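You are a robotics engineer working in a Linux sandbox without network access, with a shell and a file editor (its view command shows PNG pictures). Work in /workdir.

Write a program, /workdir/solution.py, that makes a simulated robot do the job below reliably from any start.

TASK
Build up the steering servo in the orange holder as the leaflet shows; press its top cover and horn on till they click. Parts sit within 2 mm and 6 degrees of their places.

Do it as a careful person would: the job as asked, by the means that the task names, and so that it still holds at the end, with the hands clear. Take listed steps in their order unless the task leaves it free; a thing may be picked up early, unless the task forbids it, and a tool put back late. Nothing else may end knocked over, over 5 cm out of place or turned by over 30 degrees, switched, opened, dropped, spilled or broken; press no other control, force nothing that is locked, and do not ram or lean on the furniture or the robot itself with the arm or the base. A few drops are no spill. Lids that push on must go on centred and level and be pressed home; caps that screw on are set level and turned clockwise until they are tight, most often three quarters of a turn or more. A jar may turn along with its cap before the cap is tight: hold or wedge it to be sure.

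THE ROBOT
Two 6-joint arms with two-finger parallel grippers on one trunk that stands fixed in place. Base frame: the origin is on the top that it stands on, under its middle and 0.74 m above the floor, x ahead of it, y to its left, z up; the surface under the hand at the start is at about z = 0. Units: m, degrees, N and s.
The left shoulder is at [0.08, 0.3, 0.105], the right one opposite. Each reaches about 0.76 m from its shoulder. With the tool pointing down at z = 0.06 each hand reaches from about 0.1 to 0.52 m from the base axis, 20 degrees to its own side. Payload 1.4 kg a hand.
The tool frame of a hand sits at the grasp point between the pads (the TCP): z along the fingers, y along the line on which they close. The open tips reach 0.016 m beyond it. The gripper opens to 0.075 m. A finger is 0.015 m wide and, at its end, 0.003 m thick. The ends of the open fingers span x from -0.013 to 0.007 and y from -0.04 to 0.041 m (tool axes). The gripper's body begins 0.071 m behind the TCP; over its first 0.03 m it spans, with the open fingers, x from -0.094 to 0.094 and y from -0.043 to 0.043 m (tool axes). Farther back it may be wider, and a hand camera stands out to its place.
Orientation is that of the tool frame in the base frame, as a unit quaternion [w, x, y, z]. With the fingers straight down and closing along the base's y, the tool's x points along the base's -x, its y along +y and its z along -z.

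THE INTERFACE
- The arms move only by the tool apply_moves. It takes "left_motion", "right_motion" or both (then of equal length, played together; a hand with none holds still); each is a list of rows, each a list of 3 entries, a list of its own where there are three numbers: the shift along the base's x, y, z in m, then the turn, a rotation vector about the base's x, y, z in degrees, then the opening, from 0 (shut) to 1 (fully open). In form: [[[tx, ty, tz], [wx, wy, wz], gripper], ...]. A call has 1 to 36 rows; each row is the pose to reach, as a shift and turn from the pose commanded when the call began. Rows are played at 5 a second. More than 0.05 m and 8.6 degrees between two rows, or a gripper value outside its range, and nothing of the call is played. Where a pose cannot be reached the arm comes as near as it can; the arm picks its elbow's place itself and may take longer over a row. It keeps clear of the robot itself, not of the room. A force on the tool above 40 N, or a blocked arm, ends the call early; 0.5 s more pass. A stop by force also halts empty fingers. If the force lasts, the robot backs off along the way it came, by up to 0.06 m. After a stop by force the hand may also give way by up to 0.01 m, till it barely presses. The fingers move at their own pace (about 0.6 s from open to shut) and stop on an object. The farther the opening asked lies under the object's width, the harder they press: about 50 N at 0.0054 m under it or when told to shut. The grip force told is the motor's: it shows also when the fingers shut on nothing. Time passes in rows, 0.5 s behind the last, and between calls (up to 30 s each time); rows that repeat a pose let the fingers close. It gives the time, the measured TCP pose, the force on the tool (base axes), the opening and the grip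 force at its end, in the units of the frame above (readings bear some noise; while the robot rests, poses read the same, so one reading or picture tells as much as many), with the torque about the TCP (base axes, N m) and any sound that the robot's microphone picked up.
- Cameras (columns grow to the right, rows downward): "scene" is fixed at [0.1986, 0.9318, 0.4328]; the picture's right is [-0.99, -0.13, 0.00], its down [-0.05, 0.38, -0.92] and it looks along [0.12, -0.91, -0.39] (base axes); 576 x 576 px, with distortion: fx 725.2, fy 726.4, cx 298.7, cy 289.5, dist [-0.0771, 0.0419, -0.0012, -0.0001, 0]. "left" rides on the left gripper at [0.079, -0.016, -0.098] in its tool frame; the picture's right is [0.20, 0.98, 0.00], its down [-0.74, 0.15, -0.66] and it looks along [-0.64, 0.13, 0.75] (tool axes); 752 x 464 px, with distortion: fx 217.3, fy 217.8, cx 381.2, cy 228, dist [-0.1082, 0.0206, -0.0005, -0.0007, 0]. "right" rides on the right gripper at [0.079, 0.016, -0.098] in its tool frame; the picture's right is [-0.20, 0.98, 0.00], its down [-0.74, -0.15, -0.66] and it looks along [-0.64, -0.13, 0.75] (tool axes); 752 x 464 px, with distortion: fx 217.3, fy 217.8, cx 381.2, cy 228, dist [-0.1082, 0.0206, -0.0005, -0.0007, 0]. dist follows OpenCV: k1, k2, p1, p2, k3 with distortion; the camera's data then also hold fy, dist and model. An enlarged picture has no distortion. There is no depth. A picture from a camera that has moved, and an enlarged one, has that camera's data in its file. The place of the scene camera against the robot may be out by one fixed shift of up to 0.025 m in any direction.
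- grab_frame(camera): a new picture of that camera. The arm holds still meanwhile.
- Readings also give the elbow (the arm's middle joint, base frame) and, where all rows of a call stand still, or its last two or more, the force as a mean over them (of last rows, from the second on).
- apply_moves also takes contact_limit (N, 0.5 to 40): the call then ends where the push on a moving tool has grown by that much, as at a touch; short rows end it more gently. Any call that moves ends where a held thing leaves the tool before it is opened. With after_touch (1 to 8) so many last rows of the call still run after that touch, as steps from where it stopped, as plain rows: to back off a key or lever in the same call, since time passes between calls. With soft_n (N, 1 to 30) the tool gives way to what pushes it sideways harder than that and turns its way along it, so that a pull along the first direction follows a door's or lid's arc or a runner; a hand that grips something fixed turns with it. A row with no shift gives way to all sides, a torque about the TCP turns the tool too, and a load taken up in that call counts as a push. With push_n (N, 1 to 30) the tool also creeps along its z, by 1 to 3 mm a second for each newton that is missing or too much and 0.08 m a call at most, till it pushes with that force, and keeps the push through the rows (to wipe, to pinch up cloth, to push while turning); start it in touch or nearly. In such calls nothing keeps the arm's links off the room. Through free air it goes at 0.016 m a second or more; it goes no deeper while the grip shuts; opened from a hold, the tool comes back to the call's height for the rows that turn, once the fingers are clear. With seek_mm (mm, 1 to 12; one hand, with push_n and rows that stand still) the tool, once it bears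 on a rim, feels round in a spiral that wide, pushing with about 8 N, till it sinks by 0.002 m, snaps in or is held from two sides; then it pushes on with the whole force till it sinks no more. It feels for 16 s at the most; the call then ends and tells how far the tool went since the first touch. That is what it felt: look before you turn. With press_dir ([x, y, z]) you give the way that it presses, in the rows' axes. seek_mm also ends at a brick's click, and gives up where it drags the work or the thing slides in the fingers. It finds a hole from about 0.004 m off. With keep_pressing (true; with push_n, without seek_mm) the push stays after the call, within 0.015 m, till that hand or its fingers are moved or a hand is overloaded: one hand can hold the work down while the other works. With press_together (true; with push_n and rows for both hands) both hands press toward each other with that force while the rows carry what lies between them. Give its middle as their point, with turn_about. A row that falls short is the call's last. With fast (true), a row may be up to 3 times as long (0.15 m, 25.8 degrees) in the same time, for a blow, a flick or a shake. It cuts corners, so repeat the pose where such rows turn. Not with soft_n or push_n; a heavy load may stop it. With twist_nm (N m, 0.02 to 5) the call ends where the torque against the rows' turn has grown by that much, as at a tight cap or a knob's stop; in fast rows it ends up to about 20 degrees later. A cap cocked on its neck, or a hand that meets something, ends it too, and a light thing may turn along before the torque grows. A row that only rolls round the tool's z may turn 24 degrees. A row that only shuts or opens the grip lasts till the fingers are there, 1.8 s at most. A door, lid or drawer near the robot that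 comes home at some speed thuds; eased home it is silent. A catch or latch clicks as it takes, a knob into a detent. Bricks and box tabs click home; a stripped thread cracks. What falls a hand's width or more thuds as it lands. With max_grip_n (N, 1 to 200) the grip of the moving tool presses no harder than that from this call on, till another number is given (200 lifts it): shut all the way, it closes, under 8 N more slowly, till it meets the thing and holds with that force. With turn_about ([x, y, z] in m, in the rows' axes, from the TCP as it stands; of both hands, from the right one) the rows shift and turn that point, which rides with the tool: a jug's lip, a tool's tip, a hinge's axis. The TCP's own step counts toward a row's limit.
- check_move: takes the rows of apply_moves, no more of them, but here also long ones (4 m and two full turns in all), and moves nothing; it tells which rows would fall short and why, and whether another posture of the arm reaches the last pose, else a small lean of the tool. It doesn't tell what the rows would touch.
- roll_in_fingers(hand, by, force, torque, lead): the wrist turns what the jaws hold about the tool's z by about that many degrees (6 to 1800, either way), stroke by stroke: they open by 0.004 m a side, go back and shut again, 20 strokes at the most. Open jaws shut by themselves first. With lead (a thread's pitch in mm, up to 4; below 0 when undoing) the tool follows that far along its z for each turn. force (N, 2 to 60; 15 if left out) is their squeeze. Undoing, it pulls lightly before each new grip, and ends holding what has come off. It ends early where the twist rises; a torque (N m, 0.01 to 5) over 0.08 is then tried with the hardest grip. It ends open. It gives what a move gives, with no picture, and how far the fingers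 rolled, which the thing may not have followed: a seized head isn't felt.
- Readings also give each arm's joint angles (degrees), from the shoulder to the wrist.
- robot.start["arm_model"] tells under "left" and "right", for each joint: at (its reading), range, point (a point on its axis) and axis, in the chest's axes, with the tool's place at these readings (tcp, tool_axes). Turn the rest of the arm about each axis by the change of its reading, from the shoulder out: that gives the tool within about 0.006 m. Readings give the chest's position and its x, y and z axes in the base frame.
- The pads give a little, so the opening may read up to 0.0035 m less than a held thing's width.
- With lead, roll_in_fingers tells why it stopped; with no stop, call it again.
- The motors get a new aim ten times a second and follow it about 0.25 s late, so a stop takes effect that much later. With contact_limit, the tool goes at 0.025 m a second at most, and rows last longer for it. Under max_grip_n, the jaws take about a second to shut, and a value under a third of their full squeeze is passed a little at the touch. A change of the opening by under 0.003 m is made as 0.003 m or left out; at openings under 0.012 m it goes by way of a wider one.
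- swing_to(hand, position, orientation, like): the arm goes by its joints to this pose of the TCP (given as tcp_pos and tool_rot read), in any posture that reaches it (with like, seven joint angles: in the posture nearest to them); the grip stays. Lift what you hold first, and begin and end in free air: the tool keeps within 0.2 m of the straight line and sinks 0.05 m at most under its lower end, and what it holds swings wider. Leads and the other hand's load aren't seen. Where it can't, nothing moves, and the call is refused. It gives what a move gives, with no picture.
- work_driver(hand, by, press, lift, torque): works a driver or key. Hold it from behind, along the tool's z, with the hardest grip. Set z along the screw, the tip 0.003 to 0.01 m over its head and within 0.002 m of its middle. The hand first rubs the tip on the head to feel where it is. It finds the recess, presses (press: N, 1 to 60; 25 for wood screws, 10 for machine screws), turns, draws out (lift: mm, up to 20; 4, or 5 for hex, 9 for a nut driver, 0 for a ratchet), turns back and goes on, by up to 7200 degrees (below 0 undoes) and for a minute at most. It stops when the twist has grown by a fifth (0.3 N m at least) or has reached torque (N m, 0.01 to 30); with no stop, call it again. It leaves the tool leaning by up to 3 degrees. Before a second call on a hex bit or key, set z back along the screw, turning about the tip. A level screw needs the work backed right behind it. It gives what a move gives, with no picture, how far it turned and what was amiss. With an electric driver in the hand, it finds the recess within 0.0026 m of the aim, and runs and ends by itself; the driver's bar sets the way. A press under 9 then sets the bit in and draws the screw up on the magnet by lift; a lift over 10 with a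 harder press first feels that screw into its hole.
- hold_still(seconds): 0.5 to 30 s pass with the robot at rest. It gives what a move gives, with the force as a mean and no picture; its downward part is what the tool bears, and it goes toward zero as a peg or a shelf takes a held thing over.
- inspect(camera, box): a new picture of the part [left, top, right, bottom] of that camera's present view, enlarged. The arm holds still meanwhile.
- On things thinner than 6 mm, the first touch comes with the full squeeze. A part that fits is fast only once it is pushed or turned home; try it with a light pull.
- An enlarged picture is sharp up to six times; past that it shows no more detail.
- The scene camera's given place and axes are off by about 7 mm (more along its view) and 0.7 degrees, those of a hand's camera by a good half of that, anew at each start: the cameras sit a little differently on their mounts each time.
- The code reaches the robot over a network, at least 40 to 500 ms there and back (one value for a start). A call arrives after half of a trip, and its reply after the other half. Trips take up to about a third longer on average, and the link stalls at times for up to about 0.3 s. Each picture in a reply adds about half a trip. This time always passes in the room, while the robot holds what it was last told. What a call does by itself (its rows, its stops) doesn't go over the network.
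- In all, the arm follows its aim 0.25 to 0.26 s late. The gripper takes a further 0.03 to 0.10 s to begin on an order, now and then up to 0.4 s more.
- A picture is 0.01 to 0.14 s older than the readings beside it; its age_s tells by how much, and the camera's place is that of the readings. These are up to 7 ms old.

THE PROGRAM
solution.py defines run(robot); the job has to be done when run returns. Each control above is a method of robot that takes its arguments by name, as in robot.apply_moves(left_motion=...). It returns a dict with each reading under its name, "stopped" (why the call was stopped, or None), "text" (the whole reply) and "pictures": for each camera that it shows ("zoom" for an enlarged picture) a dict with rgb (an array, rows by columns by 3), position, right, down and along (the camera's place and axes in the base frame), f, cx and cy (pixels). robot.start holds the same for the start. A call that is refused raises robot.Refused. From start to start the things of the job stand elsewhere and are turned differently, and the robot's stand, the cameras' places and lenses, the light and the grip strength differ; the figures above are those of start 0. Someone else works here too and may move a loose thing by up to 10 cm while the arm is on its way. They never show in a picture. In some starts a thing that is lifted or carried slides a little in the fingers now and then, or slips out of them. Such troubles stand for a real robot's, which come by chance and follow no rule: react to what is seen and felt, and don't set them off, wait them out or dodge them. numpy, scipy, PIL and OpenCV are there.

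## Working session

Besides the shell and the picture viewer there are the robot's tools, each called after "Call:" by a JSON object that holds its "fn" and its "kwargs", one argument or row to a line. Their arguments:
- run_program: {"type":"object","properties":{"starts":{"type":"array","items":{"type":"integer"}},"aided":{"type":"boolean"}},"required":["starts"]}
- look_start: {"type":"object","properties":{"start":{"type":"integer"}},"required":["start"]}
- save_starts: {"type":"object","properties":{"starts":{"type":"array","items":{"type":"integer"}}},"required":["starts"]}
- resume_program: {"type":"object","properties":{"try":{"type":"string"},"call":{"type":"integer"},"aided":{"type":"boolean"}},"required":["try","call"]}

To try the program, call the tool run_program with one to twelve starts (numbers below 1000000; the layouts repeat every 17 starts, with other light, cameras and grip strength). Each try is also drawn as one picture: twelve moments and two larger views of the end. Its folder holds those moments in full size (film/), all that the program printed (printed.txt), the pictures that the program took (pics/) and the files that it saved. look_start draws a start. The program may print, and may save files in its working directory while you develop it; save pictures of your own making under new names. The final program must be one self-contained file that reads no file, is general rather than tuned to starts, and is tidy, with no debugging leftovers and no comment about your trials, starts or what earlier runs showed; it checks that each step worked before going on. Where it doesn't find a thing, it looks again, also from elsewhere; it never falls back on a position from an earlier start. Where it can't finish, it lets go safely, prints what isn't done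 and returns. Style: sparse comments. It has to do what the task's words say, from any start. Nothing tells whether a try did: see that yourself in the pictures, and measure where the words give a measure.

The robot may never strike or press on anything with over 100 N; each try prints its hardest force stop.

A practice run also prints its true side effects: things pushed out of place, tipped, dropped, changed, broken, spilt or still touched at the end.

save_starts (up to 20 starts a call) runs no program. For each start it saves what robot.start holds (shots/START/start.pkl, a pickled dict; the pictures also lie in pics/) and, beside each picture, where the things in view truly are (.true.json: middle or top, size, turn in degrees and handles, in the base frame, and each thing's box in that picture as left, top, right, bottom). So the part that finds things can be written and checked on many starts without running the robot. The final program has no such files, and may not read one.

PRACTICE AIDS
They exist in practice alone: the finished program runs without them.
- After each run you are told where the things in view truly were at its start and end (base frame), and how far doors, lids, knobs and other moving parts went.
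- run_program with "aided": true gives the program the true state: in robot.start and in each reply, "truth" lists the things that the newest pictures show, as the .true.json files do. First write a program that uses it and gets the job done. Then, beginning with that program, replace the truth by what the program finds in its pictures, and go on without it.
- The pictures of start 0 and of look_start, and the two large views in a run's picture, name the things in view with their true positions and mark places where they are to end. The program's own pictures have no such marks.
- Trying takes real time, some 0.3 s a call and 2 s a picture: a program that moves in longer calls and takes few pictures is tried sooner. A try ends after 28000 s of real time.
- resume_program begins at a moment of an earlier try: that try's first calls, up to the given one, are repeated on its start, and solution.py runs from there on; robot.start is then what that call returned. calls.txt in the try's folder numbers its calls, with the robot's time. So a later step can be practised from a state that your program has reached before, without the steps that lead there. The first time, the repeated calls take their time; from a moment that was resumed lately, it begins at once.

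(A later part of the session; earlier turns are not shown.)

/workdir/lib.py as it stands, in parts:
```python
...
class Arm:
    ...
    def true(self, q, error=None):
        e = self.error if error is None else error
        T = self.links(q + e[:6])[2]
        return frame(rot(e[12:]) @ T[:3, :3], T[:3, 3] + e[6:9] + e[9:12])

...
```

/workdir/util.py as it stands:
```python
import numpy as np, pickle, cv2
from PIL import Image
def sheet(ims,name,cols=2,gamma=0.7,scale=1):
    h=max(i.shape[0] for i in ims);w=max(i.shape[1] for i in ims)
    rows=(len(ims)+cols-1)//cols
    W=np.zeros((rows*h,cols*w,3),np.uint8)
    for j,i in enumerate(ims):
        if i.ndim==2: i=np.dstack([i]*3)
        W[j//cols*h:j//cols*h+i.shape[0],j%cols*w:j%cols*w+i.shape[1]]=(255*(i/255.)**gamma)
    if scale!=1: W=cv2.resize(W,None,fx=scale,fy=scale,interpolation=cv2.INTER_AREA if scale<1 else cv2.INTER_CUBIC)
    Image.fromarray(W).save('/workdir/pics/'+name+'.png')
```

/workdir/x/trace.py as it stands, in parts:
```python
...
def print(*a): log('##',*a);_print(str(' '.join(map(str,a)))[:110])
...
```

```bash
cd /workdir && cat src/e_bench.py
```

```text
# ---------------------------------------------------------------- finding things and getting about

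CRUISE = 135.0
LEANS = (0, 8, 16, 24, 32, 40)
FIXED, NEAR, LOOSE = (0.02, 0.02, 0.02, 0.01, 0.01, 0.01), (3, 3, 0.2, 0.1, 0.1, 5), (60, 60, 0.4, 0.2, 0.2, 30)


def hand_points(gap):
    """Points on the outside of a hand, in the tool frame."""
    z = np.r_[np.arange(TIP, 0, -4), np.arange(0, -41, -8)]
    far, thick = -3.3 - 1.25 * (TIP - z), np.interp(-z, (-TIP, 0, 40), (3, 6, 30))
    finger = np.concatenate([np.c_[7 + (far - 7) * t, gap / 2 + thick * u, z] for t in (0, 0.5, 1) for u in (0, 1 - t / 2)])
    return np.r_[finger, finger * [1, -1, 1], grid((-80, -35, 10), (-66, -22, 22, 66), (-45, -70)),
                 grid((-94, -47, 0, 47, 94), (-43, 0, 43), (-71, -101)), grid((60, 105), (-35, 0, 35), (-100, -135)),
                 ring(45, -130, -44, n=8), ring(45, -200, -44, n=8)]


def azimuth(arm, p):
    """The direction from an arm's base to a point."""
    return np.degrees(np.arctan2(p[1] - arm.base[1], p[0] - arm.base[0]))


class Bench:
    """What is known of the bench, and how the arms look at it and move over it."""

    def __init__(self, robot):
        self.arms = [Arm(robot, side) for side in ('left', 'right')]
        self.holder, self.block, self.leaflet, self.mast = make_holder(), make_block(), make_leaflet(), make_mast()
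        self.pedestals = [make_pedestal(arm.base) for arm in self.arms]
        self.parts = make_parts()
        self.case, self.fitted = self.parts[0], []

    @property
    def things(self):
        return [t for t in [self.holder, self.block, self.leaflet, self.mast] + self.pedestals + self.parts if t.pose is not None]

    def seat(self, part):
        if part is self.case:
            return raised(self.holder.pose, FLOOR)
        return self.case.pose @ flat(part.seat[0], 0, part.seat[1])

    def home(self, part):
        return self.block.pose @ flat(*part.peg, PEG_SEAT)

    def perch(self, arm, direction):
        return hand(carry(flat(*arm.base, 0, direction), (180, 0, 175)), direction, 10)

    def outward(self, arm):
        return 1 if arm.side == 'left' else -1

    def park(self, arm):
        T = self.perch(arm, 15 * self.outward(arm))
        if norm(T[:3, 3] - arm.pose[:3, 3]) > 20:
            self.travel(arm, T)

    def take_turn(self, arm):
        """Gets the other arm out of the way."""
        for other in self.arms:
            if other is not arm:
                self.park(other)

    def clearance(self, arm, q, gap, spare=(), floor=-10):
        """The least distance from the arm at these joint readings to anything but the spared things."""
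        elbow, wrist, _ = arm.links(q)
        P = hand_points(gap)
        if arm.load and arm.load not in spare:
            P = np.r_[P, carry(arm.load.held, arm.load.points[::4])]
        P, forearm = carry(arm.true(q), P), np.linspace(elbow[:3, 3], wrist[:3, 3], 6)
        gaps = []
        for thing in self.things:
            if thing in (self.leaflet, self.mast):
                gaps += [thing.distance(P) - 6, thing.distance(forearm) - 45]
            elif thing not in spare and thing is not arm.load:
                gaps.append(thing.distance(P, floor))
        return min(gaps)

    def comfort(self, arm, T, gap, spare=(), floor=-10):
        """The least margin, of the joints and to other things, at a pose and on the way up from it."""
        poses = [raised(T, h) for h in np.linspace(0, max(CRUISE - T[2, 3], 0), 3)]
        slack = 2 * min(arm.slack(P) for P in poses) - 6
        return slack if slack < 0 else min(slack, 12, *(self.clearance(arm, arm.solve(P), gap, spare, floor) for P in poses))

    def travel(self, arm, T):
        """Goes up, over and down to a pose, by a way that is free."""
        self.rise(arm)
        start, end = arm.joints(arm.aim), arm.solve(T)
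        tucked = [np.r_[q[0], arm.solve(self.perch(arm, q[0]))[1:4], 0, q[5]] for q in (start, end)]
        ways = [[end], [np.r_[end[0], start[1:]], end], [np.r_[start[0], end[1:]], end], [*tucked, end]]

        def room(way):
            qs = np.concatenate([np.linspace(a, b, 9)[1:] for a, b in zip([start] + way, way)])
            return min(min(self.clearance(arm, q, arm.gap), arm.true(q)[2, 3] - 95, 20) for q in qs)

        arm.follow(max(ways, key=room))
        arm.settle()

    def rise(self, arm):
        if arm.pose[2, 3] < CRUISE - 10:
            arm.step((0, 0, CRUISE - arm.pose[2, 3] + arm.lag), pace=20)

    def prepare(self, arm):
        self.take_turn(arm)
        if not arm.calibrated and not any(arm.calibrated for _ in self.views([arm])):
            raise Trouble(f'the {arm.side} camera cannot make out the fingertips')

    def views(self, arms=None):
        """Wide pictures over the whole bench, from one arm after the other."""
        for arm in arms or self.arms:
            self.take_turn(arm)
            arm.grip = FULL_GAP
            for direction in (-10, -35, -60, -85, 25):
                self.travel(arm, self.perch(arm, direction * self.outward(arm)))
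                if not arm.calibrated:
                    arm.calibrate()
                yield View(arm)

    def lookouts(self, p, rolls):
        """Brings an open hand over a point, turned in one way after the other."""
        for roll in rolls:
            for arm, lean in itertools.product(sorted(self.arms, key=lambda a: norm(a.base - p[:2])), LEANS):
                T = hand((p[0], p[1], CRUISE), azimuth(arm, p) + roll, lean)
                if self.comfort(arm, T, FULL_GAP) > 2:
                    self.prepare(arm)
                    arm.grip = FULL_GAP
                    self.travel(arm, T)
                    yield arm
                    break

    def measure(self, arm, thing, guess, reach, turns, hiding=()):
        """Fits a thing's outlines in an enlarged picture, less what these solids hide; None if they do not fit."""
        shot = arm.zoom(carry(inv(arm.pose) @ guess, thing.points), reach + 3)
        shot.hidden += [shot.hull(inv(arm.camera), P)[1] for P in hiding]
        slant = 0.3 + 3 * np.sqrt(np.trace(arm.cov[:6, :6]) / np.sum(Arm.SPREAD[:6] ** 2))
        fit = match(shot, [inv(arm.camera) @ guess], thing.model, reach, turns, slant)
        lean = tilt(inv(guess) @ arm.camera @ fit.T)
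        return fit if fit.quality > 0.55 and fit.count >= 25 and lean < 2 + 2 * slant else None

    def sight(self, arm, thing, guess=None, reach=4.0, turns=(0,), doubt=LOOSE):
        """Looks closely for a thing near a pose; a good fit places the thing and corrects the arm."""
        guess = thing.pose if guess is None else guess
        hiding = [carry(part.pose, P) for part in self.fitted for P in part.solids] if thing is self.holder else ()
        fit = self.measure(arm, thing, guess, reach, turns, hiding)
        if fit:
            place = thing.pose if doubt is FIXED else level(arm.camera @ fit.T, guess[2, 3])
            thing.pose = level(arm.correct(fit, np.ptp(thing.points, axis=0).max(), place, doubt), guess[2, 3])
            for part in self.parts:
                if part.pegged and thing is self.block:
                    part.pose = self.home(part)
        return fit

    def spot(self, view, thing, doubt=LOOSE):
        """Looks closely at what could be the thing in a wide picture."""
        for guess in view.guesses(thing)[:3]:
            ray = np.linspace(view.camera[:3, 3], guess[:3, 3], 60)
            if self.leaflet.pose is not None and self.leaflet.distance(ray) < 0 or self.taken(thing, guess):
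                continue
            if doubt is FIXED:
                guess = flat(*guess[:3, 3], heading(thing.pose))
            turns = thing.turns if thing in self.parts else np.arange(-8, 9, 4)
            if self.sight(view.arm, thing, guess, 20, turns, doubt):
                return True
        return False

    def taken(self, part, pose):
        """Whether a part seen here would rather be another one."""
        return part in self.parts and any(other is not part and other.pose is not None and abs(other.width - part.width) < 2
                                          and norm(other.pose[:2, 3] - pose[:2, 3]) < 8 for other in self.parts)

    def locate(self, arm, thing, doubt=LOOSE):
        """Finds a thing from where the arm is: near its known place, else anywhere in view."""
        return self.sight(arm, thing, None, 25, (-4, 0, 4), doubt) or self.spot(View(arm), thing, doubt)

    def comb(self, arm, part):
        """Looks for a part on its seat, on its peg and, piece by piece, all round where it was lost."""
        for thing, doubt in ((self.holder, FIXED), (self.block, LOOSE)):
            if thing.pose is not None and norm(thing.pose[:2, 3] - part.last[:2]) < 150:
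                self.locate(arm, thing, doubt)
        homes = [self.seat(part)] + ([self.home(part)] if part.peg else [])
        for home, angle in itertools.product(homes, (0, 180) if part.period == 360 else (0,)):
            near = norm(home[:2, 3] - part.last[:2]) < 40
            if near and self.sight(arm, part, home @ flat(0, 0, 0, angle), 5, (0,) if part.period == 360 else part.turns, NEAR):
                part.pegged = home is not homes[0]
                return True
        if self.spot(View(arm), part):
            return True
        for p in sorted(grid(range(-70, 71, 35), range(-70, 71, 35), [8]), key=norm):
            fit = self.measure(arm, part, flat(*(part.last + p)), 20, part.turns)
            if fit and fit.quality > 0.7 and not self.taken(part, arm.camera @ fit.T):
                seen = arm.camera @ fit.T
                part.pose = level(seen, self.support(seen))
                return True
        return False

    def support(self, T):
        """The height of what lies under a pose."""
        for thing, half, top in ((self.block, (80, 50), 12.0), (self.holder, (62, 40), FLOOR)):
            if thing.pose is not None and (np.abs(carry(inv(thing.pose), T[:3, 3])[:2]) < half).all():
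                return top
        return 0.0

    def search(self, things):
        for thing in things:
            for arm in self.lookouts(thing.last, (0, 75, -75)) if thing.pose is None and thing.last is not None else ():
                if self.comb(arm, thing) if thing in self.parts else self.spot(View(arm), thing):
                    break
        missing = [thing for thing in things if thing.pose is None]
        for view in self.views() if missing else ():
            missing = [thing for thing in missing if not self.spot(view, thing)]
            if not missing:
                break
        if missing:
            raise Trouble('cannot find the ' + ', the '.join(thing.name for thing in missing))

    def survey(self):
        for arm in self.arms:
            arm.grip = FULL_GAP
            arm.follow([arm.solve(self.perch(arm, arm.joints(arm.read)[0]))])
        seen = []
        for view in self.views():
            seen.append(view)
            for thing in (self.holder, self.block):
                if thing.pose is None:
                    self.spot(view, thing)
            if len(seen) >= 5 and self.holder.pose is not None:
                break
        _, T = agreement(seen, self.leaflet, grid(range(250, 851, 15), range(-510, 511, 15), [0]), np.arange(-180, 1, 5))
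        _, self.leaflet.pose = agreement(seen, self.leaflet, T[:3, 3] + grid(range(-30, 31, 3), range(-30, 31, 3), [0]),
                                         heading(T) + np.arange(-8, 9))
        self.search([self.holder, self.block] + [part for part in self.parts if not part.peg])
        self.read_holder()

    def read_holder(self):
        """Turns the holder's x toward OUTPUT: its lettering is then on the side of -y."""
        for arm in self.lookouts(self.holder.pose[:3, 3], (60, -60, 90, -90, 0)):
            fit = self.locate(arm, self.holder) and self.sight(arm, self.holder)
            if fit:
                ink = [self.ink(fit, side) for side in (-1, 1)]
                if max(ink) > 0.06 and min(ink) < max(ink) / 3:
                    self.holder.pose = self.holder.pose @ flat(0, 0, 0, 0 if ink[0] > ink[1] else 180)
                    return
        raise Trouble('cannot read the holder')

    def ink(self, fit, side):
        uv = fit.shot.project(fit.T, grid(np.arange(-35, 35, 0.25), side * np.arange(27, 35, 0.25), [FLOOR]))
        strip = sample(fit.shot.ch, uv.reshape(280, -1, 2))[..., 0]
        marks = cv2.morphologyEx(strip, cv2.MORPH_BLACKHAT, np.ones((9, 9))) > 0.15
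        return np.mean(marks.ravel() & fit.shot.shows(uv))
```

```bash
cd /workdir && cat src/f_job.py
```

```text
# ---------------------------------------------------------------- the job

PAD = np.array([2.0, 0.0, 13.0])
PROBES = ((0, 0), (0, 0), (-1, 0), (1, 0), (-2, 0), (2, 0), (0, 0.8), (0, -0.8), (-3, 0), (3, 0))
TRIES = 8


class Job(Bench):

    def grasp(self, part, pose, yaw, lean):
        """The tool pose that holds a part standing at this pose, with the fingertips off what lies under it."""
        T = hand(carry(pose, (0, 0, part.height)), yaw, lean) @ frame(None, -PAD)
        floor = pose[2, 3] - (6 if part.pegged else 0)
        return raised(T, max(floor - carry(T, hand_points(0))[:, 2].min(), 0))

    def best_seating(self, arm, part, held):
        """The margin and the pose of the best way to turn a held part on its seat."""
        seat, facing = self.seat(part), heading(inv(held) @ frame(DOWN))
        if part.period >= 45:
            turns = np.arange(0, 360, part.period)
        else:
            turns = [a - facing for a in range(0, 360, 15) if abs(wrap(a, 180)) <= part.leeway]
        options = []
        for a in turns:
            pose = seat @ flat(0, 0, 0, a)
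            margin = self.comfort(arm, pose @ inv(held), part.width + 7, [part, self.holder] + self.fitted)
            options.append((margin - 0.02 * abs(wrap(a + facing, 180)) - 0.5 * (abs(wrap(a + facing)) > 90), pose))
        return max(options, key=lambda o: o[0])

    def plan(self, part, pose):
        """The rating, arm, yaw and lean of the best grasp; below zero the part cannot go straight to its seat."""
        options, spare = [], [part] + (self.fitted if pose[2, 3] > DECK - 3 else [])
        for arm, lean in itertools.product(self.arms, LEANS):
            ahead = azimuth(arm, pose[:3, 3])
            for yaws in [[heading(pose)], [heading(pose) + 180]] if part.period == 360 else [ahead + np.arange(-105, 106, 15)]:
                take, yaw = max((self.comfort(arm, self.grasp(part, pose, a, lean), part.width + 14, spare, pose[2, 3])
                                 - 0.005 * abs(wrap(a - ahead)), a) for a in yaws)
                put = self.best_seating(arm, part, inv(self.grasp(part, pose, yaw, lean)) @ pose)[0] if take > 0 else -1
                rating = take - 200 if take <= 0 else take - 100 if put <= 1 else 20 + min(take, put) + 0.1 * (take + put)
                failures = sum(a is arm and abs(wrap(y - yaw)) < 20 and abs(b - lean) < 10 for a, y, b in part.tried)
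                options.append((rating - 0.2 * lean - (arm is not self.arms[0]) - 6 * failures, arm, yaw, lean))
        return max(options, key=lambda o: o[0])

    def approach(self, part):
        """Brings an open hand over a part."""
        base = self.block if part.pegged else part
        self.search([base])
        base = self.block if part.pegged else part
        rating, arm, yaw, lean = self.plan(part, part.pose)
        if rating < -190:
            raise Trouble(f'the {part.name} is out of reach')
        self.prepare(arm)
        arm.grip = part.width + 14
        goal, before = self.grasp(part, part.pose, yaw, lean), part.pose
        self.travel(arm, raised(goal, CRUISE - goal[2, 3]))
        if not self.locate(arm, base):
            base.lose(base.pose)
            raise Trouble(f'the {base.name} is not where it was')
        turn = wrap(heading(part.pose) - heading(before)) if part.period == 360 else 0
        if norm(part.pose[:2, 3] - before[:2, 3]) > 8 or abs(turn) > 5:
            return self.approach(part)
        return arm, yaw + turn, lean

    def take(self, part):
        arm, yaw, lean = self.approach(part)
        part.tried.append((arm, yaw, lean))
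        arm.line(raised(self.grasp(part, part.pose, yaw, lean), 22), pace=20)
        for attempt in range(9):
            turns = part.turns if part.period < 45 and not attempt else (0,)
            if not self.sight(arm, part, turns=turns, doubt=NEAR) and not self.sight(arm, part, None, 9, part.turns, NEAR):
                part.lose(part.pose)
                part.pegged = False
                raise Trouble(f'the {part.name} is not where it was')
            if part.period == 360:
                yaw += wrap(heading(part.pose) - yaw, 180)
            goal = self.grasp(part, part.pose, yaw, lean)
            miss = twist(inv(goal) @ arm.pose)
            if (np.abs(miss[:3] - [0, 0, 0.3]) < np.array([1.5, 0.8, 1.0]) + 0.1 * attempt).all():
                break
            d, turn = arm.toward(goal)
            arm.step(d + [0, 0, 0 if attempt else arm.lag], turn)
        else:
            raise Trouble(f'cannot get the fingers round the {part.name}')
        arm.set_gap(0, max_grip_n=part.force)
        if abs(arm.gap + 1 - part.width) > 1.6:
            arm.set_gap(part.width + 14)
            raise Trouble(f'the fingers missed the {part.name}')
        stood = inv(arm.pose) @ part.pose
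        part.held, part.pegged, part.tried, arm.load = shifted(stood, (0, -stood[1, 3], 0)), False, [], part
        arm.step((0, 0, 14), pace=4)
        self.rise(arm)
        return arm

    def check_load(self, arm):
        """Sees how the part sits in the fingers."""
        part, arm.load = arm.load, None
        shot = arm.zoom(carry(part.held, part.points), 6)
        arm.load = part
        fit = match(shot, [inv(arm.mount) @ part.held], part.model, 3, slant=3)
        if fit.quality < 0.7:
            grip = frame(None, PAD)
            tipped = [inv(arm.mount) @ grip @ frame(rot(v)) @ inv(grip) @ part.held
                      for v in grid((0, -10, 10) if part.width < 30 else [0], range(-24, 25, 8), [0])]
            other = match(shot, tipped, part.model, 8, part.turns if part.period <= 45 else (0,), 4)
            fit = other if other.quality > fit.quality + 0.08 else fit
        if fit.quality < 0.5:
            raise Trouble(f'cannot make out the {part.name} in the fingers')
        part.held = arm.mount @ fit.T
        return fit

    def gauge(self, arm, seat):
        """How far the load is from its seat."""
        if not self.sight(arm, self.holder, doubt=FIXED) and not self.locate(arm, self.holder, FIXED):
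            raise Trouble('cannot make out the holder')
        return (arm.pose @ arm.load.held)[:3, 3] - seat[:3, 3]

    def bring(self, arm, seat):
        """Takes the load to just above its guide."""
        part = arm.load
        mouth, goal = part.mouth - part.seat[1], seat @ inv(part.held)
        self.travel(arm, raised(goal, max(CRUISE - goal[2, 3], mouth + 18)))
        if not self.locate(arm, self.holder, FIXED):
            raise Trouble('cannot make out the holder')
        if part.period < 45:
            seat = flat(*seat[:3, 3], heading(arm.pose @ part.held))
        arm.line(raised(seat, mouth + 12) @ inv(part.held), pace=15)
        return seat

    def line_up(self, arm, seat):
        """Centres the load 3 mm over its guide."""
        part = arm.load
        hover = raised(seat, part.mouth - part.seat[1] + 3)
        for attempt in range(9):
            miss = self.gauge(arm, hover)
            if attempt and norm(miss[:2]) < 0.4 + 0.07 * attempt and -1.5 < miss[2] < 3:
                return
            d, turn = arm.toward(hover @ inv(part.held))
            arm.swoop(d * (0.7 if norm(miss[:2]) < 1 and abs(miss[2]) < 3 else 1), turn)
        raise Trouble(f'cannot line up the {part.name}')

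    def lower(self, arm, seat):
        """Lowers the load till it, or the fingertips, bear lightly; False if it is stopped short."""
        part, free = arm.load, arm.lag
        arm.step((0, 0, -10), pace=2)
        for _ in range(20):
            miss, push = self.gauge(arm, seat), arm.lag - free
            if miss[2] < 1.2:
                return True
            if push > 4.5:
                self.check_load(arm)
                tips = max(-carry(inv(part.held), hand_points(0))[:, 2].min(), 0)
                return (arm.pose @ part.held)[2, 3] - seat[2, 3] < tips + 3.5
            sink = min(7, miss[2] + 4) - max(push, 0) + 1.5 * (push > 2.5)
            arm.step(np.r_[-miss[:2] * (1 if norm(miss[:2]) > 1 else 0.5), -sink], pace=2)
        return False

    def insert(self, arm, seat):
        """Threads the load on. The camera is least sure along its view, so a new try starts a little along that."""
        part, arm.clicked = arm.load, False
        for probe in PROBES:
            self.check_load(arm)
            target = shifted(seat, rot([0, 0, heading(arm.pose @ frame(DOWN))]) @ np.r_[probe, 0])
            self.line_up(arm, target)
            if self.lower(arm, target):
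                return
            arm.step((0, 0, seat[2, 3] + part.mouth - part.seat[1] + 6 - (arm.pose @ part.held)[2, 3] + arm.lag), pace=5)
        raise Trouble(f'the {part.name} does not go down')

    def press(self, arm):
        """Pushes the load down in small steps till it clicks."""
        while not arm.clicked:
            if arm.force[2] > 30 or arm.lag > 55:
                raise Trouble(f'the {arm.load.name} does not click')
            arm.step((0, 0, -3), pace=1.5)

    def release(self, arm):
        if arm.lag > 2:
            arm.step((0, 0, arm.lag - 1.5), pace=5)
        part, arm.load = arm.load, None
        arm.set_gap(part.width + 7)
        arm.step((0, 0, 25), pace=8)

    def check_seat(self, arm, part, seat):
        """Sees that a part that was let go sits on its seat."""
        if part is self.case:
            part.model = case_model(RIM - FLOOR + 1)
        top = part.seat[1] + part.points[:, 2].max()
        shaft = [carry(self.case.pose, drum(4.3, top, part.mouth, OUTPUT_PIN))] if DECK + 25 < top < part.mouth > DECK + 30 else []
        for attempt in range(3):
            if not self.sight(arm, self.holder, doubt=FIXED):
                self.locate(arm, self.holder, FIXED)
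            fit = self.measure(arm, part, seat, 6, part.turns if part.period < 45 else (0,), shaft)
            if fit:
                seen = arm.camera @ fit.T
                ray = seen[:3, 3] - arm.camera[:3, 3]
                miss, ray = seen[:3, 3] - seat[:3, 3], ray / norm(ray)
                miss -= ray * (miss[:2] @ ray[:2]) / (ray[:2] @ ray[:2] + 0.05)
                if norm(miss[:2]) < 2 and miss[2] < 2.5:
                    part.pose = level(seen, FLOOR) if part is self.case else seat
                    return miss
            arm.grip = FULL_GAP
            arm.step((0, 0, 12))
        if not arm.clicked or not part.clicks:
            part.lose(seat)
            raise Trouble(f'the {part.name} is not down on its seat')

    def free_spots(self, arm):
        """Upright poses on the bare mat at which the load can be set down, those between the arms first."""
        part = arm.load
        things = [thing for thing in self.things if thing is not part]
        spots = [p for p in grid(range(160, 461, 30), range(-300, 301, 30), [0]) if min(t.distance(p[None]) for t in things) > 60]
        for p in sorted(spots, key=lambda p: norm(p - [240, 0, 0])):
            options = [(self.comfort(arm, flat(*p, a) @ inv(part.held), part.width + 7, [part]), a) for a in range(0, 360, 30)]
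            for margin, a in sorted(options, reverse=True)[:12 if part.period == 360 else 1]:
                if margin > 4:
                    yield flat(*p, a)

    def set_down(self, arm, spots):
        """Puts the load down at the first of these spots that is seen to be bare."""
        part = arm.load
        for pose in itertools.islice(spots, 5):
            goal = pose @ inv(part.held)
            self.travel(arm, raised(goal, CRUISE - goal[2, 3]))
            view = View(arm)
            uv = view.shot.project(inv(view.camera) @ pose, np.r_[ring(20, 0), ring(45, 0)])
            if (sample(view.colours['other'], uv) > 0.9).mean() < 0.1:
                arm.line(raised(goal, 12), pace=15)
                free = arm.lag
                while arm.lag < free + 4 and arm.pose[2, 3] > goal[2, 3] - 25:
                    arm.step((0, 0, -3), pace=2)
                part.pose = pose
                self.release(arm)
                return
        raise Trouble(f'there is no room for the {part.name}')

    def mount(self, part):
        arm = next((arm for arm in self.arms if arm.load is part), None) or self.take(part)
        self.check_load(arm)
        margin, seat = self.best_seating(arm, part, part.held)
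        if margin < -1:
            self.set_down(arm, (pose for pose in self.free_spots(arm) if self.plan(part, pose)[0] > 15))
            return False
        seat = self.bring(arm, seat)
        self.insert(arm, seat)
        if part.clicks:
            self.press(arm)
        part.pose = seat
        self.release(arm)
        self.check_seat(arm, part, seat)
        return True

    def back_off(self):
        for arm in self.arms:
            part = arm.load
            if part and arm.gap < part.width - 4:
                part.lose(arm.pose @ part.held)
                arm.grip, arm.load = part.width + 7, None
            self.rise(arm)

    def insist(self, step, *arguments):
        for attempt in range(TRIES):
            try:
                if attempt:
                    self.back_off()
                if step(*arguments) is not False:
                    return True
            except Trouble as trouble:
                print(trouble)
        return False

    def build(self):
        if self.insist(self.survey):
            for part in self.parts:
                if not self.insist(self.mount, part):
                    break
                self.fitted.append(part)

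    def unload(self):
        self.back_off()
        for arm in self.arms:
            if arm.load:
                self.set_down(arm, self.free_spots(arm))

    def leave(self):
        self.insist(self.unload)
        for arm in self.arms:
            self.insist(self.park, arm)


def run(robot):
    job = Job(robot)
    job.build()
    job.leave()
    missing = [part.name for part in job.parts if part not in job.fitted]
    print('Not done: ' + ', '.join(missing) if missing else 'The servo is built.')
```

```bash
cd /workdir && cat build.py x/trace.py x/drop.py x/safe.py x/hop.py x/drops.py dd.py c3.py ev.py v.py; ls; ls runs | tail -50
```

```text
import sys,glob
parts=sorted(glob.glob('/workdir/src/*.py'))
src=''.join(open(p).read() for p in parts)
open('/workdir/lib.py','w').write(src)
if len(sys.argv)>1:
    for a in sys.argv[1:]:
        if a!='final': src+='\n\n'+(open(a).read() if a.endswith('.py') else a)+'\n'
    open('/workdir/solution.py','w').write(src.rstrip('\n')+'\n')
import pickle,time,copy,os,sys
from PIL import Image
np.set_printoptions(precision=2,suppress=True,linewidth=170)
_print=print
LOGF=open('log.txt','w')
def log(*a): _print(*a,file=LOGF,flush=True)
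def print(*a): log('##',*a);_print(str(' '.join(map(str,a)))[:110])
def xyz(T): return f'({T[0,3]:.1f},{T[1,3]:.1f},{T[2,3]:.1f} yaw {heading(T):.1f} tilt {tilt(T):.1f})'
NPIC=[0];LAST=[None]
_match=match
DEPTH=[0]
def match(shot,T,model,*a,**k):
    DEPTH[0]+=1;f=_match(shot,T,model,*a,**k);DEPTH[0]-=1
    if DEPTH[0]: return f
    if LAST[0] is None or LAST[0].shot is not shot: NPIC[0]+=1
    elif LAST[0].count*LAST[0].quality>f.count*f.quality: return f
    LAST[0]=f
    ok,jpg=cv2.imencode('.jpg',shot.rgb,[cv2.IMWRITE_JPEG_QUALITY,97]);d=dict(shot.__dict__);d.pop('ch');d['rgb']=None
    pickle.dump(dict(shot=d,png=jpg,T=T,a=a,k=k,fit=f.T,model=[p.__dict__ for p in model]),open('f%03d.pkl'%NPIC[0],'wb'))
    return f
def shares(f): return f'f{NPIC[0]:03d} q={f.quality:.2f} n={f.count} ['+' '.join(f'{k}:{v:.2f}' for k,v in sorted(f.share.items()))+']'
def hook(cls,name,after,before=None):
    old=getattr(cls,name,None)
    if old is None: return
    def new(self,*a,**k):
        if before: before(self,*a,**k)
        try: r=old(self,*a,**k)
        except Trouble as e:
            log('  !',name,e,shares(LAST[0]) if LAST[0] else '');raise
        after(self,r,*a,**k);return r
    setattr(cls,name,new)
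def nothing(*a,**k): pass
hook(Bench,'measure',lambda s,r,arm,t,*a,**k:log(f'  {arm.side[0]} {t.name} {"ok" if r else "NO"}',xyz(arm.camera@LAST[0].T),shares(LAST[0])))
hook(Job,'plan',lambda s,r,part,pose,*a,**k:log('== plan',part.name,xyz(pose),round(r[0],1),r[1].side,np.array(r[2:]),'call',s.arms[0].robot.n))
hook(Job,'gauge',lambda s,r,arm,seat:log('    at',rot([0,0,-heading(arm.pose@frame(DOWN))])@r,'tilt %.1f'%tilt(arm.pose@arm.load.held),'lag %.1f'%arm.lag,'f %.1f'%arm.force[2]))
hook(Job,'lower',lambda s,r,arm,*a:log('    lowered',r),lambda s,arm,*a:log('    lower, call',arm.robot.n))
hook(Bench,'comb',lambda s,r,arm,part:log('    comb',r,xyz(part.pose) if r else ''),lambda s,arm,part:log('    combing',part.last,'call',arm.robot.n))
hook(Job,'check_load',lambda s,r,arm,*a,**k:log('    load',arm.load.held[:3,3],'change',twist(inv(arm.was)@arm.load.held),shares(r),'gap %.1f'%arm.gap),lambda s,arm,*a,**k:setattr(arm,'was',arm.load.held))
hook(Job,'check_seat',lambda s,r,arm,part,*a:log('    set',part.name,r))
hook(Job,'take',lambda s,r,part,*a:log('    took',part.held[:3,3],'gap %.1f'%r.gap,'call',r.robot.n))
hook(Job,'press',lambda s,r,arm:log('    pressed',arm.force,'lag %.1f'%arm.lag))
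hook(Job,'set_down',lambda s,r,arm,*a:log('    set down'))
hook(Bench,'survey',lambda s,r:log('== survey',*[f'{t.name} {xyz(t.pose)}' for t in things(s) if t.pose is not None and not getattr(t,'pegged',None)]))
hook(Arm,'calibrate',lambda s,r:log('  calibrate',s.side,s.calibrated))
def called(s,r,control,**k):
    extra=[l for l in r['text'].split('\n') if not l.startswith(('time','left_','right_','chest','left joints','right joints','stops so far')) and 'f, cx and cy' not in l]
    if control=='apply_moves' and extra or r.get('heard'): log('    >> call',s.robot.n,extra,r.get(s.side+'_tcp_pos'),r.get(s.side+'_opening'))
hook(Arm,'call',called)
class Counting:
    """Counts calls and keeps the job's state after each, for resumed tries."""
    def __init__(s,r): s.r=r;s.n=0;s.start=r.start;s.Refused=r.Refused;s.job=None;s.f=open('states.pkl','wb')
    def __getattr__(s,k):
        def call(**kw):
            if s.job is not None: pickle.dump((s.n,state(s.job)),s.f);s.f.flush()
            s.n+=1;return getattr(s.r,k)(**kw)
        return call
def things(j): return [j.holder,j.block,j.leaflet]+j.parts
def state(j):
    return dict(arms=[{k:v for k,v in a.__dict__.items() if k not in('robot','wide','load','reply')} for a in j.arms],
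      loads=[a.load.name if a.load else None for a in j.arms],fitted=[p.name for p in j.fitted],
      things={t.name:{k:v for k,v in t.__dict__.items() if k in('pose','held','pegged','last')} for t in things(j)})
def restore(j,path,n):
    f=open(path,'rb')
    while True:
        k,st=pickle.load(f)
        if k==n: break
    by={t.name:t for t in things(j)}
    for a,d,l in zip(j.arms,st['arms'],st['loads']): a.__dict__.update(d);a.load=by.get(l)
    for k,d in st['things'].items(): by[k].__dict__.update(d)
    j.fitted=[by[k] for k in st['fitted']]
    if j.fitted: j.case.model=case_model(RIM-FLOOR+1)
_init=Bench.__init__
def init(self,robot):
    robot=Counting(robot);_init(self,robot);robot.job=self
Bench.__init__=init
class Dropping:
    """Opens the fingers for two rows once the countdown of rows with a load is over."""
    def __init__(s,r): s.r=r;s.start=r.start;s.Refused=r.Refused;s.count=None;s.truth=None;s.width=30
    def __getattr__(s,k):
        def call(**kw):
            cut=False
            if k=='apply_moves' and s.count is not None:
                key=next(k for k in kw if k.endswith('_motion'));rows=[list(r) for r in kw[key]]
                if s.count<len(rows):
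                    i=s.count;rows=rows[:i+2]+[list(rows[min(i+1,len(rows)-1)]) for _ in range(6)]
                    for r in rows[i:i+3]: r[2]=min((s.width+12)/75,1)
                    kw[key]=rows;s.count=None;cut=True
                else: s.count-=len(rows)
            out=getattr(s.r,k)(**kw)
            if cut: out['stopped']='the held thing left the tool'
            if out.get('truth'): s.truth=out['truth']
            return out
        return call
_run=run
def run(robot):
    import traceback
    try: _run(robot)
    except Exception as e: log(traceback.format_exc());_print('CRASH',repr(e)[:100])
def run(robot):
    
    st=pickle.load(open('/workdir/shots/11/start.pkl','rb'));now=robot.start;robot.start=st
    job=Job(robot);restore(job,'/workdir/runs/018_start11/states.pkl',208)
    arm=job.arms[0];part=arm.load;_print(part.name)
    seat=job.seat(part)
    def g():
        job.sight(arm,job.holder,doubt=FIXED);return (arm.pose@part.held)[:3,3]-seat[:3,3]
    base=arm.true(arm.joints(arm.aim));rng=np.random.default_rng(1)
    for amp,n in ((0,5),(.6,5),(1.2,5),(.6,10)):
        out=[]
        for k in range(7):
            d=np.r_[rng.normal(0,1,2),0];T=shifted(base,d)
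            q=arm.solve(T);up=arm.solve(raised(T,8))-q;back=up+amp*np.where(up<-.01,-1,1)
            arm.play([arm.links(q+back*t)[2] for t in np.r_[1,np.linspace(1,0,n)]])
            a=g()-d;r1=arm.pose[:3,3]
            arm.step((0,0,-5),pace=2);b=g()-d
            out.append(np.r_[a,b-a])
        out=np.array(out);_print(amp,n,'mean',out.mean(0),'sd',out.std(0))
    _print(up)
Bench.seat=lambda s,p:raised(s.holder.pose,FLOOR)@flat(p.seat[0],0,p.seat[1])
TRIES=2
def run(robot):
    rng=np.random.default_rng(int(abs(robot.start['left_tcp_pos'][0]*1e4+robot.start['pictures']['left']['f']*1e3)))
    robot=Dropping(robot);job=Job(robot);job.insist(job.survey);data=[]
    names={'case':'servo case','top cover':'servo top cover','horn':'servo horn'}
    for part in job.parts[1:]+job.parts[:1]:
        try:
            job.back_off();robot.count=None
            got=[]
            if not job.insist(lambda:got.append(job.take(part))): continue
            arm=got[0];robot.width=part.width
            seat=job.best_seating(arm,part,part.held)[1];goal=seat@inv(part.held);goal=raised(goal,CRUISE-goal[2,3])
            robot.count=int(rng.integers(0,5))
            try: job.travel(arm,goal);arm.step((0,0,1),rest=6)
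            except Trouble: pass
            job.back_off()
            if part.pose is not None: print('no drop',part.name);continue
            last=part.last;rec=dict(part=part.name,last=last,shots=[])
            for arm in job.lookouts(last,(0,60)):
                for thing,doubt in((job.holder,FIXED),(job.block,LOOSE)):
                    if norm(thing.pose[:2,3]-last[:2])<150: job.locate(arm,thing,doubt)
                v=View(arm);tr=robot.truth;tr=tr['things'] if isinstance(tr,dict) else tr
                nm=names.get(part.name,part.name if part.name in('output gear','ball bearing','dust seal') else 'servo gear')
                c=[t for t in tr if t['name']==nm and not any(o is not part and o.pose is not None and o.width==part.width and norm(o.pose[:2,3]-np.array(t['centre'][:2])*1e3)<15 for o in job.parts)]
                if nm=='servo gear': c=[t for t in c if abs(t['size'][2]*1e3-part.points[:,2].max())<.6 and abs(t['size'][0]*1e3-part.width)<.6] or c
                if not c: _print(part.name,'not in view');continue
                t=min(c,key=lambda t:norm(np.array(t['centre'][:2])*1e3-last[:2]));p=np.array(t['centre'])*1e3
                off=(np.array(next((u['centre'] for u in tr if u['name']=='peg block'),[0,0,0]))*1e3-job.block.pose[:3,3])
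                shot=arm.zoom(carry(inv(arm.pose),p[None]),max(part.width*1.3,35))
                def pack(s):
                    d=dict(s.__dict__);d.pop('ch');d['rgb']=cv2.imencode('.jpg',s.rgb,[cv2.IMWRITE_JPEG_QUALITY,97])[1];return d
                rec['shots'].append(dict(wide=pack(v.shot),zoom=pack(shot),camera=arm.camera,truth=t,all=tr,poses={x.name:x.pose for x in things(job)}))
                if len(rec['shots'])==1: _print(part.name[:6],'tilt',t['tilt'],'z',t['foot_top_z'],'d %.0f'%norm(p[:2]-last[:2]),'B' if job.support(flat(*last))==12 else '')
            data.append(rec);pickle.dump(data,open('drops.pkl','wb'))
        except Exception as e: print(part.name,repr(e))
from dev import *
def unpack(d):
    s=Shot.__new__(Shot);s.__dict__.update(d);s.rgb=cv2.imdecode(d['rgb'],1)
    r, g, b = cv2.split(cv2.GaussianBlur(s.rgb.astype(np.float32), (0, 0), 0.7));t = r + g + b + 30
    s.ch = np.dstack([np.log(t), (r - g) / t, (g - b) / t]);return s
def drops(pat='runs/02[34]_start*'):
    out=[]
    for p in sorted(glob.glob(pat+'/drops.pkl')):
        for r in pickle.load(open(p,'rb')):
            for k,s in enumerate(r['shots']): out.append(dict(s,part=r['part'],last=r['last'],id=p.split('start')[1].split('/')[0]+'ab'[k],k=k))
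    return out
if __name__=='__main__':
    D=[d for d in drops() if d['truth']['tilt']>5 and d['k']==0];ims=[]
    for d in sorted(D,key=lambda d:d['part']):
        s=unpack(d['zoom']);c=s.project(inv(d['camera']),np.array([d['truth']['centre']])*1e3)[0];w=int(s.f[0]/norm(d['camera'][:3,3]-np.array(d['truth']['centre'])*1e3)*(55 if d['part'] in('case','top cover') else 28))
        im=cv2.getRectSubPix(s.rgb,(2*w,2*w),tuple(map(float,c)));ims.append(label(fitsize(im,200),f"{d['id']} {d['part'][:6]} {d['truth']['tilt']}"))
    print(len(ims));sheet(ims,'a',7,.7)
from dd import *
import sys,time
parts={p.name:p for p in make_parts()};rng=np.random.default_rng(0);ims=[];bad=0;tot=0;G={};Q={}
for d in drops(): G.setdefault((d['id'][:-1],d['part']),[]).append(d)
for (st,name),ds in G.items():
    if sys.argv[1:] and not any(a in name for a in sys.argv[1:]): continue
    part=parts[name];t=ds[0]['truth'];c=np.array(t['centre'])*1e3;looks=[]
    for d in ds:
        s=unpack(d['zoom'])
        for n,P in d['poses'].items():
            if n in parts and P is not None and n!=name and norm(P[:2,3]-c[:2])<70: s.hidden=s.hidden+[s.hull(inv(d['camera'])@P,S)[1] for S in parts[n].solids]
        if s.shows(s.project(inv(d['camera']),c[None]),margin=1)[0]: looks.append((s.shrunk(min(1,part.detail*carry(inv(d['camera']),c)[2]/s.f[0])),d['camera']))
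    if len(looks)<2: continue
    t0=time.time();p=c+rng.uniform(-8,8,3)
    for reach in (20,5): f=recognise(part,looks,p,reach);p=f.place
    tl=tilt(f.pose);e=tl-t['tilt']
    if not part.period: e=min(tl,180-tl)-min(t['tilt'],180-t['tilt'])
    err=p-c;tot+=1;Q.setdefault(name,[]).append('%.2f/%.0f'%(f.quality,f.merit))
    wrong=abs(e)>10 or norm(err)>25
    if wrong: print(st,name[:6],t['tilt'],'%.0f'%tl,err.round(0),'q%.2f'%f.quality)
    bad+=wrong
print(bad,tot)
for k,v in Q.items(): print(k,*v)
import sys,re,glob
import numpy as np
run=sys.argv[1]
for d in sorted(glob.glob(f'runs/{run}_start*'),key=lambda s:int(s.split('start')[1])):
    print('=====',d.split('/')[-1]);part='';last=''
    for l in open(d+'/log.txt'):
        l=l.rstrip()
        if l.startswith('== plan'): part=l[8:].split(' (')[0]
        show=l.startswith('##') or '>> call' in l and 'snap' not in l
        m=re.search(r'change \[([^\]]*)\].* q=([\d.]+)',l)
        if m:
            v=np.array(m.group(1).split(),float)
            show=np.abs(v[:3]).max()>1.5 or np.abs(v[3:5]).max()>5 or float(m.group(2))<.7
        if show and l!=last: print(f'{part[:6]:6}',re.sub(r' +',' ',l)[:170]);last=l
from dev import *
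import sys
P=[];o={}
for a in sys.argv[1:]:
    if '=' in a: k,v=a.split('=');o[k]=eval(v)
    elif '_' in a: run=a
    else: P.append(f'runs/{run}/f{int(a):03d}.pkl')
fits(P,**o)
b1.py
b10.py
b11.py
b12.py
b13.py
b14.py
b2.py
b3.py
b4.py
b5.py
b6.py
b7.py
b8.py
b9.py
blockT.pkl
build.py
c1.py
c2.py
c3.py
dd.py
dev.py
ev.py
explib.py
gearviews.pkl
kin.py
lib.py
m1.py
obs.pkl
pics
probe.pkl
runs
shots
solution.py
src
src_v1
src_v2
src_v3
st.py
start0
t1.py
t2.py
t3.py
t4.py
t5.py
t6.py
t7.py
t8.py
t9.py
tr.py
util.py
v.py
vis.py
x
017_start2
017_start3
017_start4
018_start1
018_start10
018_start11
018_start12
018_start2
018_start3
018_start4
018_start5
018_start6
018_start7
018_start8
018_start9
019_start3
020_start11
021_start12
021_start13
021_start14
021_start15
021_start16
021_start17
021_start18
021_start19
021_start3
021_start4
021_start6
021_start9
022_start0
022_start1
022_start10
022_start11
022_start12
022_start2
022_start3
022_start4
022_start5
022_start7
022_start8
022_start9
023_start1
024_start0
024_start10
024_start11
024_start2
024_start3
024_start5
024_start7
024_start8
```

View /workdir/start0/pics/000_scene.png

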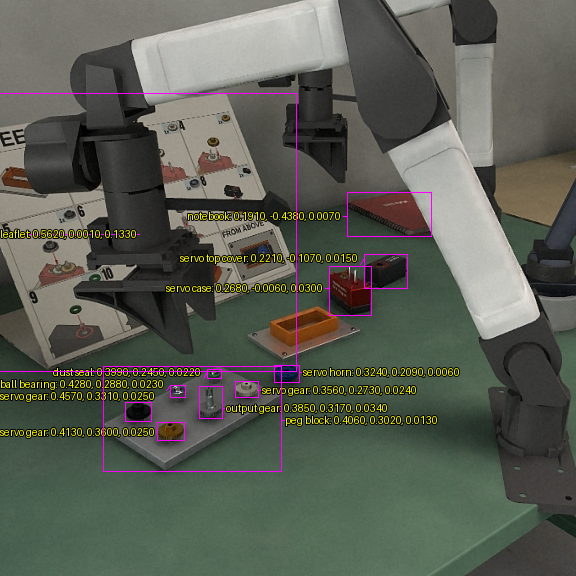

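```bash
cd /workdir && cat dev.py | head -60; cat x/survey.py; for f in runs/01[5-9]_start*/log.txt runs/021_start*/log.txt; do grep -B3 -H "slipped out" $f | grep -v "^--" | cut -c1-150 | head -4; done; python3 - <<'E'
import json,glob
print(open(sorted(glob.glob('shots/3/pics/*scene*.true.json'))[0]).read()[:900])
E
```

```text
from lib import *
from util import *
import json,glob,pickle
np.set_printoptions(precision=2,suppress=True,linewidth=170)
def loadpic(path):
    d=json.load(open(path[:-4]+'.json'));d['rgb']=np.array(Image.open(path).convert('RGB'));return d
def draw(shot,T,model,crop=True,S=1,im=None,gamma=.7):
    if im is None:
        im=(255*(shot.rgb/255.)**gamma).astype(np.uint8)
        im=cv2.resize(im,None,fx=S,fy=S,interpolation=cv2.INTER_CUBIC)
    outs=seek_edges(shot,T,model,3)
    for o in outs:
        for uv,off,w in zip(o['uv'],o['off'],o['w']):
            c=(0,255,255) if abs(off)<1.5 and w>.1 else (255,0,255)
            cv2.circle(im,tuple(np.round(((uv+.5)*S-.5)*16).astype(int).tolist()),12,c,-1,cv2.LINE_AA,4)
    for p in shot.hidden: cv2.polylines(im,[np.int32(np.clip(p*S,-5e3,5e3))],True,(255,255,0))
    if crop and outs:
        uv=np.concatenate([o['uv'] for o in outs])*S;a=np.maximum(uv.min(0)-15*S,0).astype(int);b=(uv.max(0)+15*S).astype(int)
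        im=im[a[1]:b[1],a[0]:b[0]]
    return im
def fitsize(im,n):
    s=n/max(im.shape[:2]);return cv2.resize(im,None,fx=s,fy=s,interpolation=cv2.INTER_AREA if s<1 else cv2.INTER_CUBIC)
def label(im,t):
    im=np.ascontiguousarray(im);cv2.putText(im,t,(3,14),0,.45,(255,255,255),1,cv2.LINE_AA);return im
from scipy.spatial import cKDTree
def bundle(views,mk,dims,free,reaches=(6,4,3,2,2),sig=3,ps=(3,3,3,3,3,3)):
    dims=dict(dims);d0=np.array([dims[k] for k in free]);Ts=[T for s,T in views];T0=list(Ts)
    for reach in reaches:
        n=len(free);Js=[];offs=[];ws=[];names=[]
        M=mk(dims);Ms=[mk({**dims,k:dims[k]+.01}) for k in free]
        for v,(s,_) in enumerate(views):
            T=Ts[v]
            for o in seek_edges(s,T,M,reach):
                k=M.index(o['piece']);P=M[k].P
                if M[k].loop: idx=cKDTree((P+np.roll(P,-1,0))/2).query(o['X'])[1];a,b,t=idx,(idx+1)%len(P),.5
                else:
                    i,_=s.hull(T,P);A=P[i];E=np.roll(A,-1,0)-A
                    tt=np.clip(((o['X'][:,None]-A)*E).sum(2)/((E*E).sum(1)+1e-12),0,1);j=norm(A+E*tt[...,None]-o['X'][:,None],axis=2).argmin(1)
                    a,b,t=i[j],np.roll(i,-1)[j],tt[np.arange(len(j)),j][:,None]
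                J=np.zeros((len(o['X']),n+6*len(views)))
                for i,m in enumerate(Ms):
                    D=m[k].P-P;J[:,i]=((s.project(T,o['X']+D[a]*(1-t)+D[b]*t)-o['uv'])*o['N']).sum(1)/.01
                for i,d in enumerate(np.eye(6)*.01): J[:,n+6*v+i]=((s.project(nudge(T,d),o['X'])-o['uv'])*o['N']).sum(1)/.01
                Js.append(J);offs.append(o['off']);ws.append(o['w']);names+= [o['piece'].name or str(k)]*len(J)
        J=np.concatenate(Js);off=np.concatenate(offs);w0=np.concatenate(ws);x=np.zeros(J.shape[1]);names=np.array(names)
        pr=np.r_[np.full(n,1/sig**2),np.tile(np.array(ps,float)**-2,len(views))];e=np.r_[np.array([dims[k] for k in free])-d0,np.concatenate([twist(inv(a)@b) for a,b in zip(T0,Ts)])]
        for c in np.geomspace(reach,max(reach/4,.6),8):
            w=w0/(1+((off-J@x)/c)**2)**2/c**2;H=J.T@(J*w[:,None])+np.diag(pr);x=np.linalg.solve(H,J.T@(w*off)-pr*e)
        for i,k in enumerate(free): dims[k]+=x[i]
        Ts=[nudge(T,x[n+6*v:n+6*v+6]) for v,T in enumerate(Ts)]
    sd=np.sqrt(np.diag(np.linalg.inv(H)))
    print(' '.join(f'{k}={dims[k]:.2f}({sd[i]:.2f})' for i,k in enumerate(free)))
    r=off-J@x
    print(' '.join(f'{k}:{np.mean((abs(r[names==k])<1.2)&(w0[names==k]>.1)):.2f}/{np.median(abs(r[names==k])):.2f}' for k in np.unique(names)))
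    return dims,Ts
def loadfit(path):
    d=pickle.load(open(path,'rb'));s=Shot.__new__(Shot);s.__dict__.update(d['shot']);s.rgb=cv2.imdecode(d['png'],1)
    r, g, b = cv2.split(cv2.GaussianBlur(s.rgb.astype(np.float32), (0, 0), 0.7));t = r + g + b + 30
    s.ch = np.dstack([np.log(t), (r - g) / t, (g - b) / t]);d['shot']=s
    M=[]
def run(robot):
    b=Bench(robot)
    try: b.survey()
    except Trouble as e: print('TROUBLE',e)
    print([a.calibrated for a in b.arms],[a.error[:9] for a in b.arms])
    for t in [b.holder,b.block,b.leaflet]+b.parts:
        if t.pose is not None: print('=',t.name,xyz(t.pose))
    pickle.dump([(v.shot.rgb,{k:x for k,x in v.shot.__dict__.items() if k not in('ch','rgb')},v.camera) for v in b.seen],open('views.pkl','wb'))
runs/017_start1/log.txt-## the white gear does not go down
runs/017_start1/log.txt-## gave up
runs/017_start1/log.txt-    >> call 368 ['stopped in row 9 (left hand): the held thing left the tool; the commanded pose is now the measured one'] [0.
runs/017_start1/log.txt:  ! set_down the white gear slipped out of the fingers f178 q=0.96 n=348 [frame:1.00 plate:0.99 rim:0.85 screws:0.78]
runs/018_start1/log.txt-    took [ 2.98  0.   39.25] gap 31.6 call 37
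runs/018_start1/log.txt-    load [ 3.06  1.14 38.25] change [-0.1   1.13  1.    0.83 -0.18  0.96] f012 q=0.65 n=127 [body:0.58 foot:0.75 motor:0.84 pi
runs/018_start1/log.txt-    >> call 39 ['stopped in row 19 (left hand): the held thing left the tool; the commanded pose is now the measured one'] [0.
runs/018_start1/log.txt:## the case slipped out of the fingers
runs/021_start18/log.txt-  l output gear ok (457.6,258.4,19.9 yaw -110.7 tilt 0.2) f080 q=0.89 n=124 [bore:1.00 teeth:0.87]
runs/021_start18/log.txt-  l output gear ok (457.9,258.5,20.1 yaw -110.7 tilt 0.1) f081 q=0.91 n=127 [bore:1.00 teeth:0.89]
runs/021_start18/log.txt-    >> call 187 ['stopped in row 5 (left hand): the held thing left the tool; the commanded pose is now the measured one'] [0
runs/021_start18/log.txt:  ! take the output gear slipped out of the fingers f081 q=0.91 n=127 [bore:1.00 teeth:0.89]
runs/021_start4/log.txt-  l black gear ok (583.6,318.1,20.2 yaw -143.8 tilt 0.0) f071 q=0.88 n=126 [bore:1.00 teeth:0.85]
runs/021_start4/log.txt-  l black gear ok (583.6,318.0,19.8 yaw -143.9 tilt 0.0) f072 q=0.92 n=132 [bore:1.00 teeth:0.90]
runs/021_start4/log.txt-    >> call 165 ['stopped in row 4 (left hand): the held thing left the tool; the commanded pose is now the measured one'] [0.
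runs/021_start4/log.txt:  ! take the black gear slipped out of the fingers f072 q=0.92 n=132 [bore:1.00 teeth:0.90]
{"time_s": 0.0, "things": [{"name": "servo case", "centre": [0.303, -0.019, 0.03], "size": [0.066, 0.032, 0.059], "yaw": 35.0, "tilt": 0, "foot_top_z": [0.0, 0.059], "box": [440, 317, 489, 371]}, {"name": "servo gear", "centre": [0.424, 0.221, 0.024], "size": [0.022, 0.022, 0.009], "yaw": -130.0, "tilt": 0, "foot_top_z": [0.02, 0.029], "box": [299, 266, 314, 279]}, {"name": "servo gear", "centre": [0.49, 0.301, 0.025], "size": [0.023, 0.023, 0.009], "yaw": -130.0, "tilt": 0, "foot_top_z": [0.02, 0.029], "box": [259, 235, 270, 247]}, {"name": "servo gear", "centre": [0.531, 0.268, 0.025], "size": [0.023, 0.023, 0.01], "yaw": -130.0, "tilt": 0, "foot_top_z": [0.02, 0.03], "box": [276, 221, 291, 231]}, {"name": "output gear", "centre": [0.457, 0.261, 0.034], "size": [0.022, 0.022, 0.027], "yaw": -130.0, "tilt": 0, "foot_top_z": [0.02, 0.047], "box": [276, 244, 291, 263]}, {"name": "ball bea
```

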